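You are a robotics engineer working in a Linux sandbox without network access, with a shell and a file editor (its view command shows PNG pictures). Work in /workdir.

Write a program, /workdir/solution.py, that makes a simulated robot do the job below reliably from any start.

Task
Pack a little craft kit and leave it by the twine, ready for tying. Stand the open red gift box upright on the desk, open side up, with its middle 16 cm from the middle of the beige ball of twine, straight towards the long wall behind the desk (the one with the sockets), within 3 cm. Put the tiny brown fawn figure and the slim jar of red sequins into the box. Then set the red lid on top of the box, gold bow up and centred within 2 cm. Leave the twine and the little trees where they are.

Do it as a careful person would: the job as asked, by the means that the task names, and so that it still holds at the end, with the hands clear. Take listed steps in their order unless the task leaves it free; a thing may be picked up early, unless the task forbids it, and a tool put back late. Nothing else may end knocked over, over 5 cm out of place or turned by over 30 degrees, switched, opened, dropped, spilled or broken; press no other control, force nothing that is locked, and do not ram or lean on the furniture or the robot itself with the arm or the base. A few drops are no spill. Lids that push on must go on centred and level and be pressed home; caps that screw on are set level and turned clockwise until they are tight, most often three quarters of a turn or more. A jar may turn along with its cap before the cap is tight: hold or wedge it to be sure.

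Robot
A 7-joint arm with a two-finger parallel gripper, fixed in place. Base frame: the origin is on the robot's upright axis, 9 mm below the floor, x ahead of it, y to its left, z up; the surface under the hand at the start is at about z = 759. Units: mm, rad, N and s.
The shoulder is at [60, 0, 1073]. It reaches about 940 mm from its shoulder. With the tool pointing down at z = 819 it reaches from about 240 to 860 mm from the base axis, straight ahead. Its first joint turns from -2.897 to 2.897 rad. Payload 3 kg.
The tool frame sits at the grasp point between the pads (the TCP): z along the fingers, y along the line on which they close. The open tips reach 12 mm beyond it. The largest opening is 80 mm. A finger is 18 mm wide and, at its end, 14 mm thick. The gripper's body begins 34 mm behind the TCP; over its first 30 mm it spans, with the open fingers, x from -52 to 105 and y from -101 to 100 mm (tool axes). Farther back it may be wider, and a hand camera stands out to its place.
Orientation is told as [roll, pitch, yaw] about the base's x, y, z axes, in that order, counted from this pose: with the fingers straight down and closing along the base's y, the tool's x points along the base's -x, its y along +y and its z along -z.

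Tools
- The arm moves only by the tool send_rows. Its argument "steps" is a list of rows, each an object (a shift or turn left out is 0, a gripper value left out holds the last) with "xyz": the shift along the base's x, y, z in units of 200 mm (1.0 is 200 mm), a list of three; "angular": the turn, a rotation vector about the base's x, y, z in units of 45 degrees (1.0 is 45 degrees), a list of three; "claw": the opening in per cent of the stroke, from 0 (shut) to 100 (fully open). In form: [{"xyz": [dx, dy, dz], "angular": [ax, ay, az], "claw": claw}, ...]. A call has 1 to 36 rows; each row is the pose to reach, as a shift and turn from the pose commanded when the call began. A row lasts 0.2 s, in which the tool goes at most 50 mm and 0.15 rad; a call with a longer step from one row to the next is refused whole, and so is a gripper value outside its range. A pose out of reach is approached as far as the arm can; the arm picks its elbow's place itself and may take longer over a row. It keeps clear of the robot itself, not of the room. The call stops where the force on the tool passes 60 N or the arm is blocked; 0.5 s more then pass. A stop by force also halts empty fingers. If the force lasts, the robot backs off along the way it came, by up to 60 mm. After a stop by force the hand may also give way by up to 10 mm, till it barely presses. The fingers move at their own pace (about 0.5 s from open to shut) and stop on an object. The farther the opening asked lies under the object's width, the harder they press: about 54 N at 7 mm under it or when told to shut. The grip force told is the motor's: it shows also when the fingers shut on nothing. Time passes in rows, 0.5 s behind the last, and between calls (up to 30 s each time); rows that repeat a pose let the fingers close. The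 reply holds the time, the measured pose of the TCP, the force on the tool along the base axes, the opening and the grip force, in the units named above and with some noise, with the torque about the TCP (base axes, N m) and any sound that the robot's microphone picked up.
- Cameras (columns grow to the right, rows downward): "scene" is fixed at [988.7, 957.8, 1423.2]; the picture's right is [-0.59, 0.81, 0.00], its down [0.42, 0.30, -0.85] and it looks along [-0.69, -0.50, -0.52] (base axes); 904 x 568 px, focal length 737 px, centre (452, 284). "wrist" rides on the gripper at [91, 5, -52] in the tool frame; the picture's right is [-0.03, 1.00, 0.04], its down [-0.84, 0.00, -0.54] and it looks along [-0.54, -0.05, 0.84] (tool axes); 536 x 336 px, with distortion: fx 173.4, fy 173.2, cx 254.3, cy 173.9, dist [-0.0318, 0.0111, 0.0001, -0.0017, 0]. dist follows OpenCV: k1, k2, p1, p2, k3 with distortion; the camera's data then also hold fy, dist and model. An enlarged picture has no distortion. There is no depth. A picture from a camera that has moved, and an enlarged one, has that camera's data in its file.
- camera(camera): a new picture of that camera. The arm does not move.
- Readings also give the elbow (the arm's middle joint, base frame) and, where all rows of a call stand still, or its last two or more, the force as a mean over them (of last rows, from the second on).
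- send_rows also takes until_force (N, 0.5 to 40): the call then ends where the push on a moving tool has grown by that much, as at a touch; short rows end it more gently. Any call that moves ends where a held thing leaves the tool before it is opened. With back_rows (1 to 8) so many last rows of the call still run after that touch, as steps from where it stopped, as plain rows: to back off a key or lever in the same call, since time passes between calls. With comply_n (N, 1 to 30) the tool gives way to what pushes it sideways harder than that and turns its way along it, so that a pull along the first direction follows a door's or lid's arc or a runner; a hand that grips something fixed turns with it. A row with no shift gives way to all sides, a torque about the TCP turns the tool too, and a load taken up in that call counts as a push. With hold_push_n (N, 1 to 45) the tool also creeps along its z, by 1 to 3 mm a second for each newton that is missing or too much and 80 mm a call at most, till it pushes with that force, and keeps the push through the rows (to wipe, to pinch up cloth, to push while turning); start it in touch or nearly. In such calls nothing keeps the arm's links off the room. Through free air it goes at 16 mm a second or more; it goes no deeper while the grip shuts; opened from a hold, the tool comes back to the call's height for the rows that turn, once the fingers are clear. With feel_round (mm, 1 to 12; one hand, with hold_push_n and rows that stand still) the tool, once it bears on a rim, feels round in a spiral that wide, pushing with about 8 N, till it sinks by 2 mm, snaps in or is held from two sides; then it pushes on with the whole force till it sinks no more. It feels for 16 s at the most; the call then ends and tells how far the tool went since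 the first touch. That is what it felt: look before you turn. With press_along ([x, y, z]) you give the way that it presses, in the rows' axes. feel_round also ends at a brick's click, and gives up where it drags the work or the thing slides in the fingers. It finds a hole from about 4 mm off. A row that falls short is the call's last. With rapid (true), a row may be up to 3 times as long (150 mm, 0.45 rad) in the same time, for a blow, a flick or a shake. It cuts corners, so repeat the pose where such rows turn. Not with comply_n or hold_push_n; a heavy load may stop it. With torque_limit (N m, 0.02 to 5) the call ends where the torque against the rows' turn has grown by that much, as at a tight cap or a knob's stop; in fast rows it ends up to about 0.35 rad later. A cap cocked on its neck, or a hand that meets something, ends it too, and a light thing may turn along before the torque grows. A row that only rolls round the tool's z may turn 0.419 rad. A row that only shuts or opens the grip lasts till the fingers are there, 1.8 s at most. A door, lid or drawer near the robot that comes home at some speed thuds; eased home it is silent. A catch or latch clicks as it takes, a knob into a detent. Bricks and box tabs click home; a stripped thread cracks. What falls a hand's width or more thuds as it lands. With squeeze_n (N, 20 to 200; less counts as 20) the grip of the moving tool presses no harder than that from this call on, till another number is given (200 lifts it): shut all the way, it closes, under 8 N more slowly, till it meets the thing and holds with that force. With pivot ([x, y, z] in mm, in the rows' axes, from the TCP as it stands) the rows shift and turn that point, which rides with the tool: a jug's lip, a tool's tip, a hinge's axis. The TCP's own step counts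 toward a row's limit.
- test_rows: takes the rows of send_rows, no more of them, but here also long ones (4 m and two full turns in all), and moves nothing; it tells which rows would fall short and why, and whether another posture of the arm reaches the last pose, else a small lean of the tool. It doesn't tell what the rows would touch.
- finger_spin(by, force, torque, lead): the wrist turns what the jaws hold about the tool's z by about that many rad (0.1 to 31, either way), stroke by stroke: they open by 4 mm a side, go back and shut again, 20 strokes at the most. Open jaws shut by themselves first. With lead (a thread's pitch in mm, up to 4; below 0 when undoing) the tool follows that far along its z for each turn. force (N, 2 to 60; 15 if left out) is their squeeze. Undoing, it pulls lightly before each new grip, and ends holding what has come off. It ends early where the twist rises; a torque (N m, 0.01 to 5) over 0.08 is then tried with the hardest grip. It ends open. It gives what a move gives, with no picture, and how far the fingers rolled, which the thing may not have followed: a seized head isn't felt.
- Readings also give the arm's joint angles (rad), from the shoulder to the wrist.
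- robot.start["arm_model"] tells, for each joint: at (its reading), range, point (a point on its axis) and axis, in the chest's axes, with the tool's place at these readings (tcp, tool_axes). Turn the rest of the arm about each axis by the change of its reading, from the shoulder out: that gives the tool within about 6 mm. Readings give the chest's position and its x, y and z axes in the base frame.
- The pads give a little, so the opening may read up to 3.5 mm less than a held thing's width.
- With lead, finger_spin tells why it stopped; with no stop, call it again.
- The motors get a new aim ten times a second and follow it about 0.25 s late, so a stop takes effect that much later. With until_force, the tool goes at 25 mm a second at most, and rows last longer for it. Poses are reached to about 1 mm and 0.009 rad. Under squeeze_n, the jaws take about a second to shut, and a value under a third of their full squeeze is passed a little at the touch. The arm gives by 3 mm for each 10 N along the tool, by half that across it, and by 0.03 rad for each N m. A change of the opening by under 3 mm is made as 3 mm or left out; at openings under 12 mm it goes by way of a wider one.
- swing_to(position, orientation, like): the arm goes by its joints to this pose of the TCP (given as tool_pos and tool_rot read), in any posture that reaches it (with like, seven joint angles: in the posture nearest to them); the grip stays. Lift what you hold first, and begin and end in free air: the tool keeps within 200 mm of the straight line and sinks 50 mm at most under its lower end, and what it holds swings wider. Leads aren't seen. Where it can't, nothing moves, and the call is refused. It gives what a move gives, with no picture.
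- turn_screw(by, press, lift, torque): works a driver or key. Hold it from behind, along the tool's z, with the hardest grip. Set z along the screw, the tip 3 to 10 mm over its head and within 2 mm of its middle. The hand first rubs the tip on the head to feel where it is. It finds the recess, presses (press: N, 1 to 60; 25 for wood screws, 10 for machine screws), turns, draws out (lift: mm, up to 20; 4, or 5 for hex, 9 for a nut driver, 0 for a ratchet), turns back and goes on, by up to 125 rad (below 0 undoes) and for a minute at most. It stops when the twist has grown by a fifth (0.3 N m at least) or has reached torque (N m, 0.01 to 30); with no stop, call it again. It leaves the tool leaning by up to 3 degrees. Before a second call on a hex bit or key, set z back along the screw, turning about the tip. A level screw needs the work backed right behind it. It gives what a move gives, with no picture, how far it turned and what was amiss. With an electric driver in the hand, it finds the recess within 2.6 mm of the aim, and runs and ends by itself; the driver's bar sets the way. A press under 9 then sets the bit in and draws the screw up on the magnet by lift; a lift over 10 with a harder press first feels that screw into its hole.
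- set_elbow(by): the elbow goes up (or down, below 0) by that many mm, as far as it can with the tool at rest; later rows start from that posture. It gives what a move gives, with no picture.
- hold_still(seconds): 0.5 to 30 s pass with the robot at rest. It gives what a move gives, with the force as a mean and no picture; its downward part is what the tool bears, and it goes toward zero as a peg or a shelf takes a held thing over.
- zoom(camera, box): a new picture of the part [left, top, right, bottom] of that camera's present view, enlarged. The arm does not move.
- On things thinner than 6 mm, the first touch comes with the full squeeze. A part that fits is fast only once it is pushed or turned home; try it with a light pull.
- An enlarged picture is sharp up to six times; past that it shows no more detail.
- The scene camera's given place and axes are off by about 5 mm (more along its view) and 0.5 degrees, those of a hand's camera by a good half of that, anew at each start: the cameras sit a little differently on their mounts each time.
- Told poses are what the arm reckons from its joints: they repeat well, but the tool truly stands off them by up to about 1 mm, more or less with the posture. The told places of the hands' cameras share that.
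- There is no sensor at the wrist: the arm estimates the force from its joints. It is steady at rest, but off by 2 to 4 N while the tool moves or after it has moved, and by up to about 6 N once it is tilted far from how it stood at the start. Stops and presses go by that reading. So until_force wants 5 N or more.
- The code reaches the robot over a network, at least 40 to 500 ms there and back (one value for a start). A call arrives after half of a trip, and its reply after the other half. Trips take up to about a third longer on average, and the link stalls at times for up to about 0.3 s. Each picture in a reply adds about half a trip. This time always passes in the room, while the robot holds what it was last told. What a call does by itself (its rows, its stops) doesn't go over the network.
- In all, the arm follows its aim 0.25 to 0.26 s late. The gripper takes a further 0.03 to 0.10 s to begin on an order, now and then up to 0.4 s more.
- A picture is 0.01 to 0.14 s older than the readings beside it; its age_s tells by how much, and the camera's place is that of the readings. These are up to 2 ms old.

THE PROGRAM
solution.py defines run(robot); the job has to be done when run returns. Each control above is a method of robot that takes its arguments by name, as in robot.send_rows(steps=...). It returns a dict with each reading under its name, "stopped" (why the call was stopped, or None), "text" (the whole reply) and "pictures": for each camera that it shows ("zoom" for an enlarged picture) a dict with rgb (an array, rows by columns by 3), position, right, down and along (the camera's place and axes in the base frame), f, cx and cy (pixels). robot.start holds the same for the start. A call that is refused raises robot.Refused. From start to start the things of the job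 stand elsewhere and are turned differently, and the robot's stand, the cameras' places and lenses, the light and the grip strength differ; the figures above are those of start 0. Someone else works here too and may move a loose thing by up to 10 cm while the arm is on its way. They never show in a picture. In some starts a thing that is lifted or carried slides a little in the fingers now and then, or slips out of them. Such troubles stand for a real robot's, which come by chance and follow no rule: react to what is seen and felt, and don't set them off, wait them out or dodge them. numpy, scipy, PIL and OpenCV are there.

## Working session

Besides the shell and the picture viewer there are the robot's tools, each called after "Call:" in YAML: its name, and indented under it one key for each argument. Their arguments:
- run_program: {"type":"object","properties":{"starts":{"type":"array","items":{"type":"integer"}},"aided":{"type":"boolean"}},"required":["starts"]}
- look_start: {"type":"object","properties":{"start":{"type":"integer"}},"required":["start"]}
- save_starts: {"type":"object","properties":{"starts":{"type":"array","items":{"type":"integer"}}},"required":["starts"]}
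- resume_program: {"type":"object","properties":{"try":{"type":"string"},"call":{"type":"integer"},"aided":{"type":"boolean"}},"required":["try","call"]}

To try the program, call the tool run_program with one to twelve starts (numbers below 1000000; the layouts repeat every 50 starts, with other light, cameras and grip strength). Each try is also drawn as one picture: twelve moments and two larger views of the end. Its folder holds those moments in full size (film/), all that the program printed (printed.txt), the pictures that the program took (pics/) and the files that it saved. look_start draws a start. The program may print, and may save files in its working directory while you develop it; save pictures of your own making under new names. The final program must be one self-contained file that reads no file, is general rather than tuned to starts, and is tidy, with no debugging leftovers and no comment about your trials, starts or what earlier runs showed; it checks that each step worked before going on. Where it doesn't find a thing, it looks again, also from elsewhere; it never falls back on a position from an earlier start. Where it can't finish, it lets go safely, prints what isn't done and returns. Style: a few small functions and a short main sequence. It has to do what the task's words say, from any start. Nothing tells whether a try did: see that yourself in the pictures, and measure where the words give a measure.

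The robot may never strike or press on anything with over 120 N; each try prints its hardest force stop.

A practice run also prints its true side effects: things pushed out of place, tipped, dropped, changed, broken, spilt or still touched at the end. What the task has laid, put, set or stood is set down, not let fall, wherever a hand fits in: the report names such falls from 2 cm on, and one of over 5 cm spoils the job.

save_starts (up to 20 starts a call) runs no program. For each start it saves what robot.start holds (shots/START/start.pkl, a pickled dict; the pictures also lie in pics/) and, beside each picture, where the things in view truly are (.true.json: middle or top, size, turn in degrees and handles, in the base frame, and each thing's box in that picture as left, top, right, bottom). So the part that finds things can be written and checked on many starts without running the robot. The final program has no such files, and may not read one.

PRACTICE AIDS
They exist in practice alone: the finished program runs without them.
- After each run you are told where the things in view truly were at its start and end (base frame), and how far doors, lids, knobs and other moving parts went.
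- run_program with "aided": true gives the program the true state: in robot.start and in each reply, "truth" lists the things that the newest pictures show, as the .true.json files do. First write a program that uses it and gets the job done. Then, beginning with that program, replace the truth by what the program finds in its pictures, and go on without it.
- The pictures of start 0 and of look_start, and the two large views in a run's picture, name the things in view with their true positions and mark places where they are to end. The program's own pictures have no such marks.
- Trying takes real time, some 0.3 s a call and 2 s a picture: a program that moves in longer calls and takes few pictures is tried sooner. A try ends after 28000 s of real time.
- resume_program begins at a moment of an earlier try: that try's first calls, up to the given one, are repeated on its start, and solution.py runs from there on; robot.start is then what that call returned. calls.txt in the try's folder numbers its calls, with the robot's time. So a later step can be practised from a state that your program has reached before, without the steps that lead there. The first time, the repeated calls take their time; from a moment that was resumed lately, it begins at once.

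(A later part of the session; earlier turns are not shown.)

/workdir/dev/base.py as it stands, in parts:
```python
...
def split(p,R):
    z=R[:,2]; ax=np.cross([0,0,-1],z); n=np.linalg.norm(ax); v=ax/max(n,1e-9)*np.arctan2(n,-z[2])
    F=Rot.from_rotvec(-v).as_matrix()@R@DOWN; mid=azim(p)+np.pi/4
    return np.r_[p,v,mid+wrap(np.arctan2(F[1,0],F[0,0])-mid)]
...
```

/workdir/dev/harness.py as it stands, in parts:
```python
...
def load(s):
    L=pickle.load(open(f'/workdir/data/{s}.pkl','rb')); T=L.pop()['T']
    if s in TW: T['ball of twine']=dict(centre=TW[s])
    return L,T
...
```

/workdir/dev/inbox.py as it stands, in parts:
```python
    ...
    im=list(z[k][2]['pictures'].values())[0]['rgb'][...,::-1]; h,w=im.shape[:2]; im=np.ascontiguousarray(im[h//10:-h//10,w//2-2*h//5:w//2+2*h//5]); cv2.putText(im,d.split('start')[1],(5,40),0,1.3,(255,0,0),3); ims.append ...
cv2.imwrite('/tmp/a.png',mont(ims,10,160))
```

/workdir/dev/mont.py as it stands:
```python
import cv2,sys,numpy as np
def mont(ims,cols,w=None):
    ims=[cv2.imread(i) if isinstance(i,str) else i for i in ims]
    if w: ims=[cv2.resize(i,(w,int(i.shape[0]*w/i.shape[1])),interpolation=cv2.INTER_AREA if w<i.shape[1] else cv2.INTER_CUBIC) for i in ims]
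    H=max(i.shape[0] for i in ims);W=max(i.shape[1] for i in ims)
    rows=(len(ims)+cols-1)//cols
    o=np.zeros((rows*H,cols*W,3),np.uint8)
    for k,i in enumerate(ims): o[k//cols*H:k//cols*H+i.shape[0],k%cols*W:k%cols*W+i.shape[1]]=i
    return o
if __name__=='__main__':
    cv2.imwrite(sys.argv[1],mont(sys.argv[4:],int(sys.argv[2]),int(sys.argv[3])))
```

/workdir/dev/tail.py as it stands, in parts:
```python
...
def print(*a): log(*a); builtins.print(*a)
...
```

```bash
cd /workdir/dev; python3 - <<'E'
import numpy as np
D={40:([490,611,806],[490,610,854],[587,492],42),41:([492,617,805],[492,617,854],[592,500],42),42:([395,550,807],[396,549,855],[495,432],42),43:([633,93,796],[632,92,845],[622,-60],-3),44:([501,522,798],[500,522,847],[594,399],40),45:([384,467,790],[385,467,838],[488,354],44),46:([719,68,801],[719,67,850],[715,-86],1),47:([835,217,799],[836,217,848],[845,66],6),48:([759,212,808],[760,212,857],[765,58],6),49:([526,520,791],[526,519,840],[616,400],40)}
for s,(b,l,t,a) in D.items():
    a=np.radians(a); g=np.array(t)+160*np.array([-np.sin(a),np.cos(a)])
    print(s,'box off goal %.1f'%np.linalg.norm(b[:2]-g),'lid off %.1f'%np.hypot(b[0]-l[0],b[1]-l[1]),'dz',l[2]-b[2])
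E
ls ../runs/050_start42; ls ../runs/050_start42/pics | wc -l; ls ../runs/050_start42/pics | tail -12; head -5 ../runs/050_start42/calls.txt | cut -c1-250; cat ../runs/050_start42/printed.txt | tail -5; grep -l "left the tool" ../runs/050_*/calls.txt
```

```text
40 box off goal 10.1 lid off 1.0 dz 48
41 box off goal 7.3 lid off 0.0 dz 49
42 box off goal 7.1 lid off 1.4 dz 48
43 box off goal 7.3 lid off 1.4 dz 49
44 box off goal 9.9 lid off 1.0 dz 49
45 box off goal 7.4 lid off 1.0 dz 48
46 box off goal 9.0 lid off 1.0 dz 49
47 box off goal 10.5 lid off 1.0 dz 49
48 box off goal 11.9 lid off 1.0 dz 49
49 box off goal 13.1 lid off 1.0 dz 49
calls.txt
film
film.png
pics
printed.txt
solution.py
208
304_zoom.json
304_zoom.png
318_zoom.json
318_zoom.png
331_zoom.json
331_zoom.png
333_zoom.json
333_zoom.png
335_zoom.json
335_zoom.png
337_zoom.json
337_zoom.png
1 0.1 s camera
2 1.1 s send_rows
3 3.7 s swing_to
4 3.7 s zoom
5 5.2 s swing_to
Setback: a thing slipped out of the fingers.
The kit is packed.
```

```bash
cd /workdir/dev; cat > fin.py <<'E'
import glob,cv2,numpy as np,json
from mont import mont
ims=[];ends=[]
for s in range(40,50):
    r=f'../runs/050_start{s}'
    C=[l.split() for l in open(r+'/calls.txt')]
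    Z=sorted(glob.glob(r+'/pics/*_zoom.png'),key=lambda f:int(f.split('/')[-1].split('_')[0]))
    idx=[int(c[0]) for c in C if c[3]=='zoom']; assert len(idx)==len(Z),(len(idx),len(Z))
    P=[json.load(open(f[:-3]+'json')) for f in Z]; z=np.array([p['position'][2] for p in P])
    k=max(i for i in range(len(Z)) if z[i]<z[-1]-30 and abs(z[i]-z[i-1])<4 and abs(z[i]-z[-1]+42)<10 and idx[i]-idx[i-1]<6)
    print(s,idx[k],len(C))
    im=cv2.imread(Z[k]); h,w=im.shape[:2]; im=np.ascontiguousarray(im[:,(w-h)//2:(w+h)//2]); cv2.putText(im,str(s),(5,30),0,1,(255,0,0),2); ims.append(im)
    im=cv2.imread(Z[-3]); h,w=im.shape[:2]; im=np.ascontiguousarray(im[:,(w-h)//2:(w+h)//2]); cv2.putText(im,str(s),(5,30),0,1,(255,0,0),2); ends.append(im)
cv2.imwrite('/tmp/a.png',mont(ims+ends,5,300))
E
python3 fin.py
```

```text
40 218 267
41 220 269
42 251 298
43 216 308
44 352 440
45 213 258
46 220 267
47 225 270
48 217 264
49 213 337
```

View /tmp/a.png

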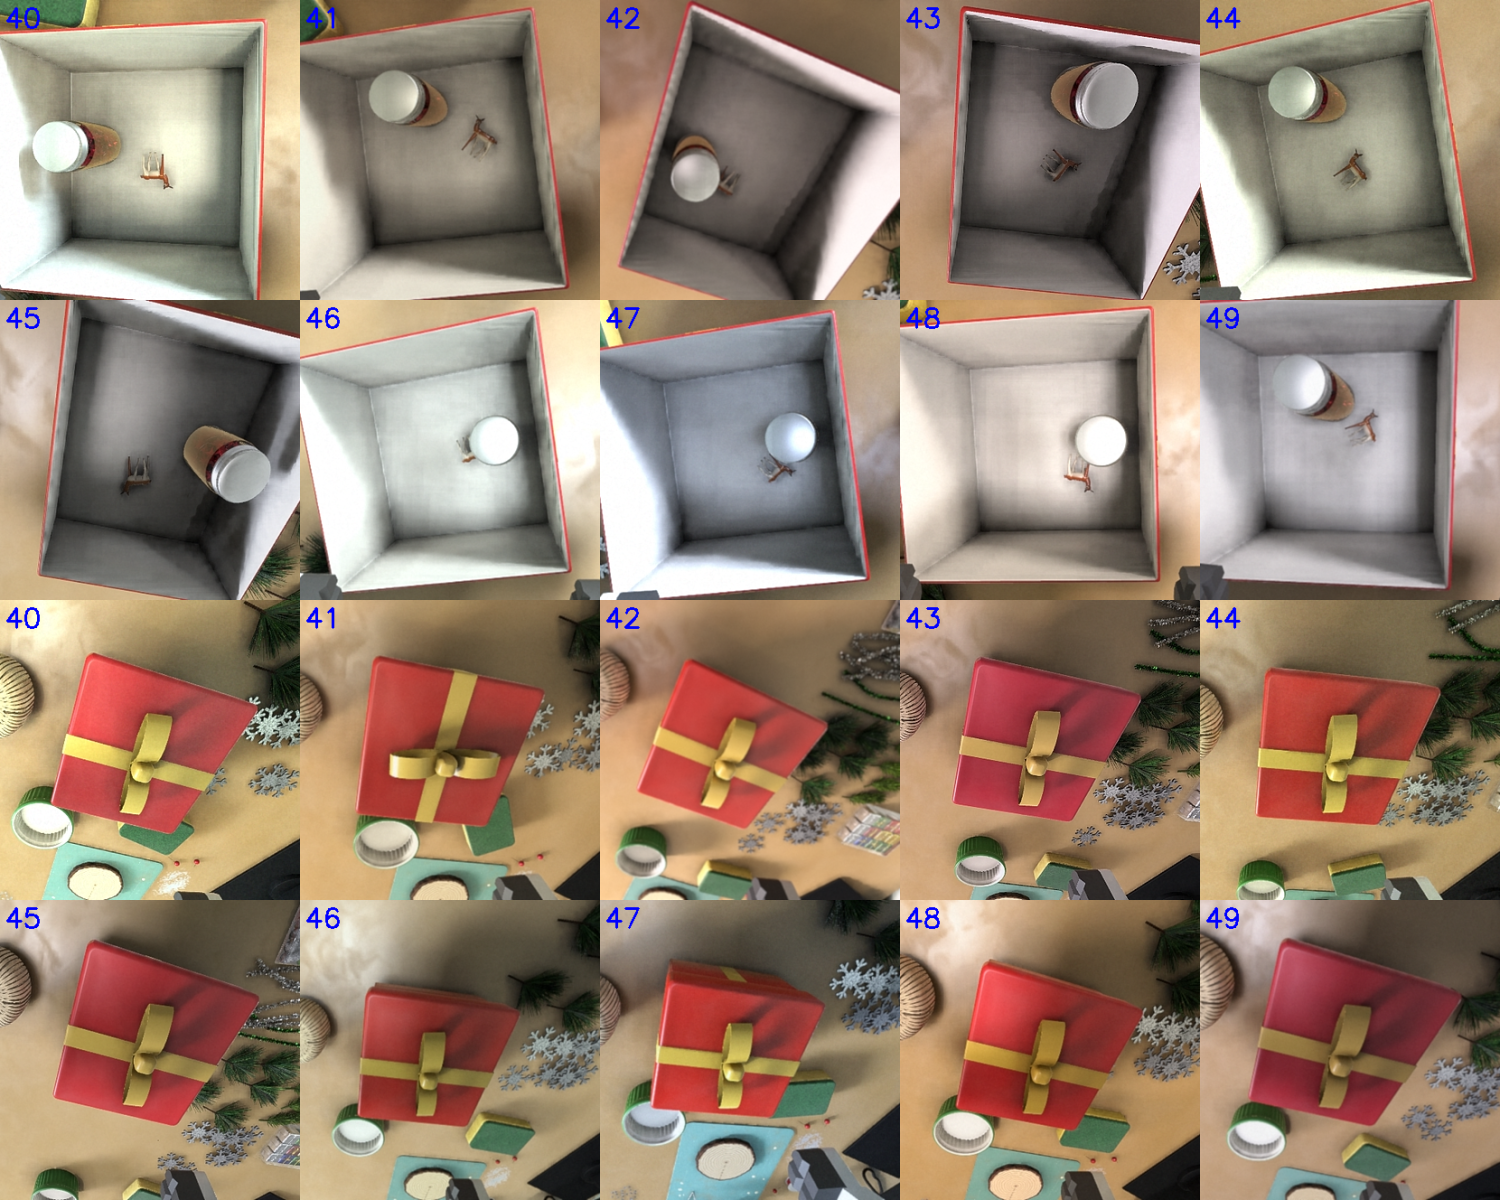

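```bash
cd /workdir/dev; cat > fin2.py <<'E'
import glob,cv2,numpy as np,json
from mont import mont
ims=[]
for s,lo,hi in((42,55,116),(43,217,300),(44,353,432),(49,214,329)):
    r=f'../runs/050_start{s}'
    C=[l.split() for l in open(r+'/calls.txt')]
    Z=sorted(glob.glob(r+'/pics/*_zoom.png'),key=lambda f:int(f.split('/')[-1].split('_')[0]))
    idx=[int(c[0]) for c in C if c[3]=='zoom']
    print(s,''.join({'zoom':'Z','send_rows':'.','swing_to':'s','camera':'c'}[c[3]] for c in C))
    last=-9
    for i,f in zip(idx,Z):
        if lo<=i<=hi and i-last>2:
            last=i; im=cv2.imread(f); cv2.putText(im,f'{s}:{i}',(5,40),0,1.4,(255,0,0),3); ims.append(im)
cv2.imwrite('/tmp/a.png',mont(ims,8,200))
E
python3 fin2.py
```

```text
42 c.sZsZsZsZsZ.s.ZZ.ZZ.s.ZZ.ZZ.ZZ.ZZ.s.ZZ.s.ZZ.s.........Z.Z.Z.Z.s...........s.Z.Z.Z.Z.s.Z.Z.Z.Z.Z.s.............s.Z.Z.Z.Z.Z.Z.ZZ.ZZ.s.ZZ.ZZ.ZZ.ZZ.s.ZZ.s.ZZ.Z.Z.Z.s.........Z......s.Z.Z.Z.Z.Z.Z.ZZ.ZZ.s.ZZ.ZZ.ZZ.ZZ.s.ZZ.s.ZZ.Z.Z.Z.s.........Z.......s.Z.Z.Z.Z.Z.Z.Z.Z.Z.Z.s........s.Z...........Z.Z.Z.Z
43 c.sZsZsZsZsZ.s.ZZ.ZZ.s.ZZ.ZZ.ZZ.ZZ.s.ZZ.ZZ.s.........Z.Z.Z.Z.s.............s.Z.Z.Z.Z.Z.Z.ZZ.ZZ.s.ZZ.ZZ.ZZ.ZZ.s.ZZ.ZZ.s.Z.Z.Z.s.........Z......Z.Z.Z.Z.Z.Z.ZZ.ZZ.s.ZZ.ZZ.ZZ.ZZ.s.ZZ.ZZ.s.Z.Z.Z.s..........s.Z.......s.Z.Z.s.Z.Z.Z.Z.Z.Z.s.Z.Z.s........s....s.Z.Z.Z.Z.Z.Z.Z.Z.Z.Z.Z.Z.Z.s........Z............Z.Z.Z.Z
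44 c.sZsZsZsZsZ.s.ZZ.ZZ.s.ZZ.ZZ.ZZ.ZZ.s.ZZ.s.ZZ.s.........Z.Z.Z.Z.s.............s.Z.Z.Z.Z.Z.Z.ZZ.ZZ.s.ZZ.ZZ.ZZ.ZZ.s.ZZ.s.ZZ.Z.Z.Z.........s.Z......Z.Z.s.Z.Z.Z.Z.ZZ.ZZ.s.ZZ.ZZ.ZZ.ZZ.s.ZZ.s.ZZ.Z.Z.Z.........s........s.Z......Z.Z.s.ZZ.ZZ.s.ZZ.ZZ.ZZ.ZZ.s.ZZ.s.ZZ.Z.Z.Z.........s........s.Z......Z.Z.s.ZZ.ZZ.s.ZZ.ZZ.ZZ.ZZ.s.ZZ.s.ZZ.Z.Z.Z..........s.Z.......Z.Z.s.Z.Z.Z.Z.Z.Z.Z.Z.s..........s.Z.Z.Z.Z.Z.Z.Z.Z.Z.Z.Z.Z.Z.s........s.Z...........Z.Z.Z.Z
49 c.sZsZsZsZsZ.s.ZZ.ZZ.s.ZZ.ZZ.ZZ.ZZ.s.ZZ.ZZ.........Z.Z.Z.Z.s.............s.Z.Z.Z.Z.Z.Z.ZZ.ZZ.s.ZZ.ZZ.ZZ.ZZ.s.ZZ.s.ZZ.Z.Z.Z.........Z......Z.Z.s.Z.Z.Z.Z.ZZ.ZZ.s.ZZ.ZZ.ZZ.ZZ.s.ZZ.s.ZZ.s.Z.Z.Z.s.........Z.......s.Z.Z.s.Z.Z.Z.Z.Z.Z.Z.Z.s...........s.Z.Z.Z.Z.Z.Z.Z.Z.s........s.Z........s......s.Z.Z.Z.Z.Z.Z.Z.Z.s........s.Z...........Z.Z.Z.Z
```

View /tmp/a.png

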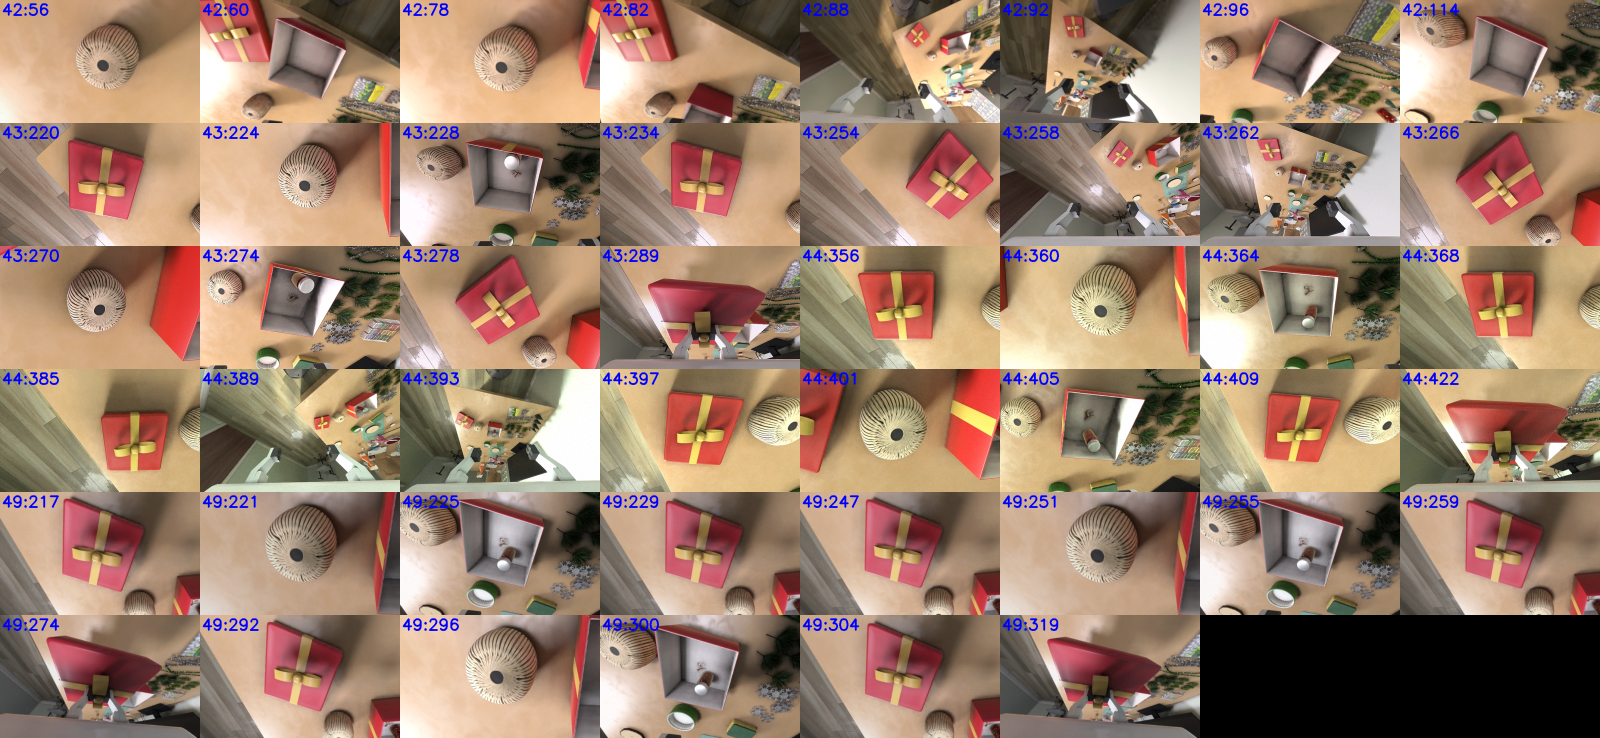

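```bash
cd /workdir; md5sum solution.py runs/050_start40/solution.py; cat runs/050_start4*/printed.txt | sort | uniq -c
```

```text
0ba1e24fbf05515106d79458a75e887a  solution.py
0ba1e24fbf05515106d79458a75e887a  runs/050_start40/solution.py
      3 Setback: a thing slipped out of the fingers.
      1 Setback: the fingers missed the lid.
      1 Setback: the lid did not go on.
     10 The kit is packed.
```

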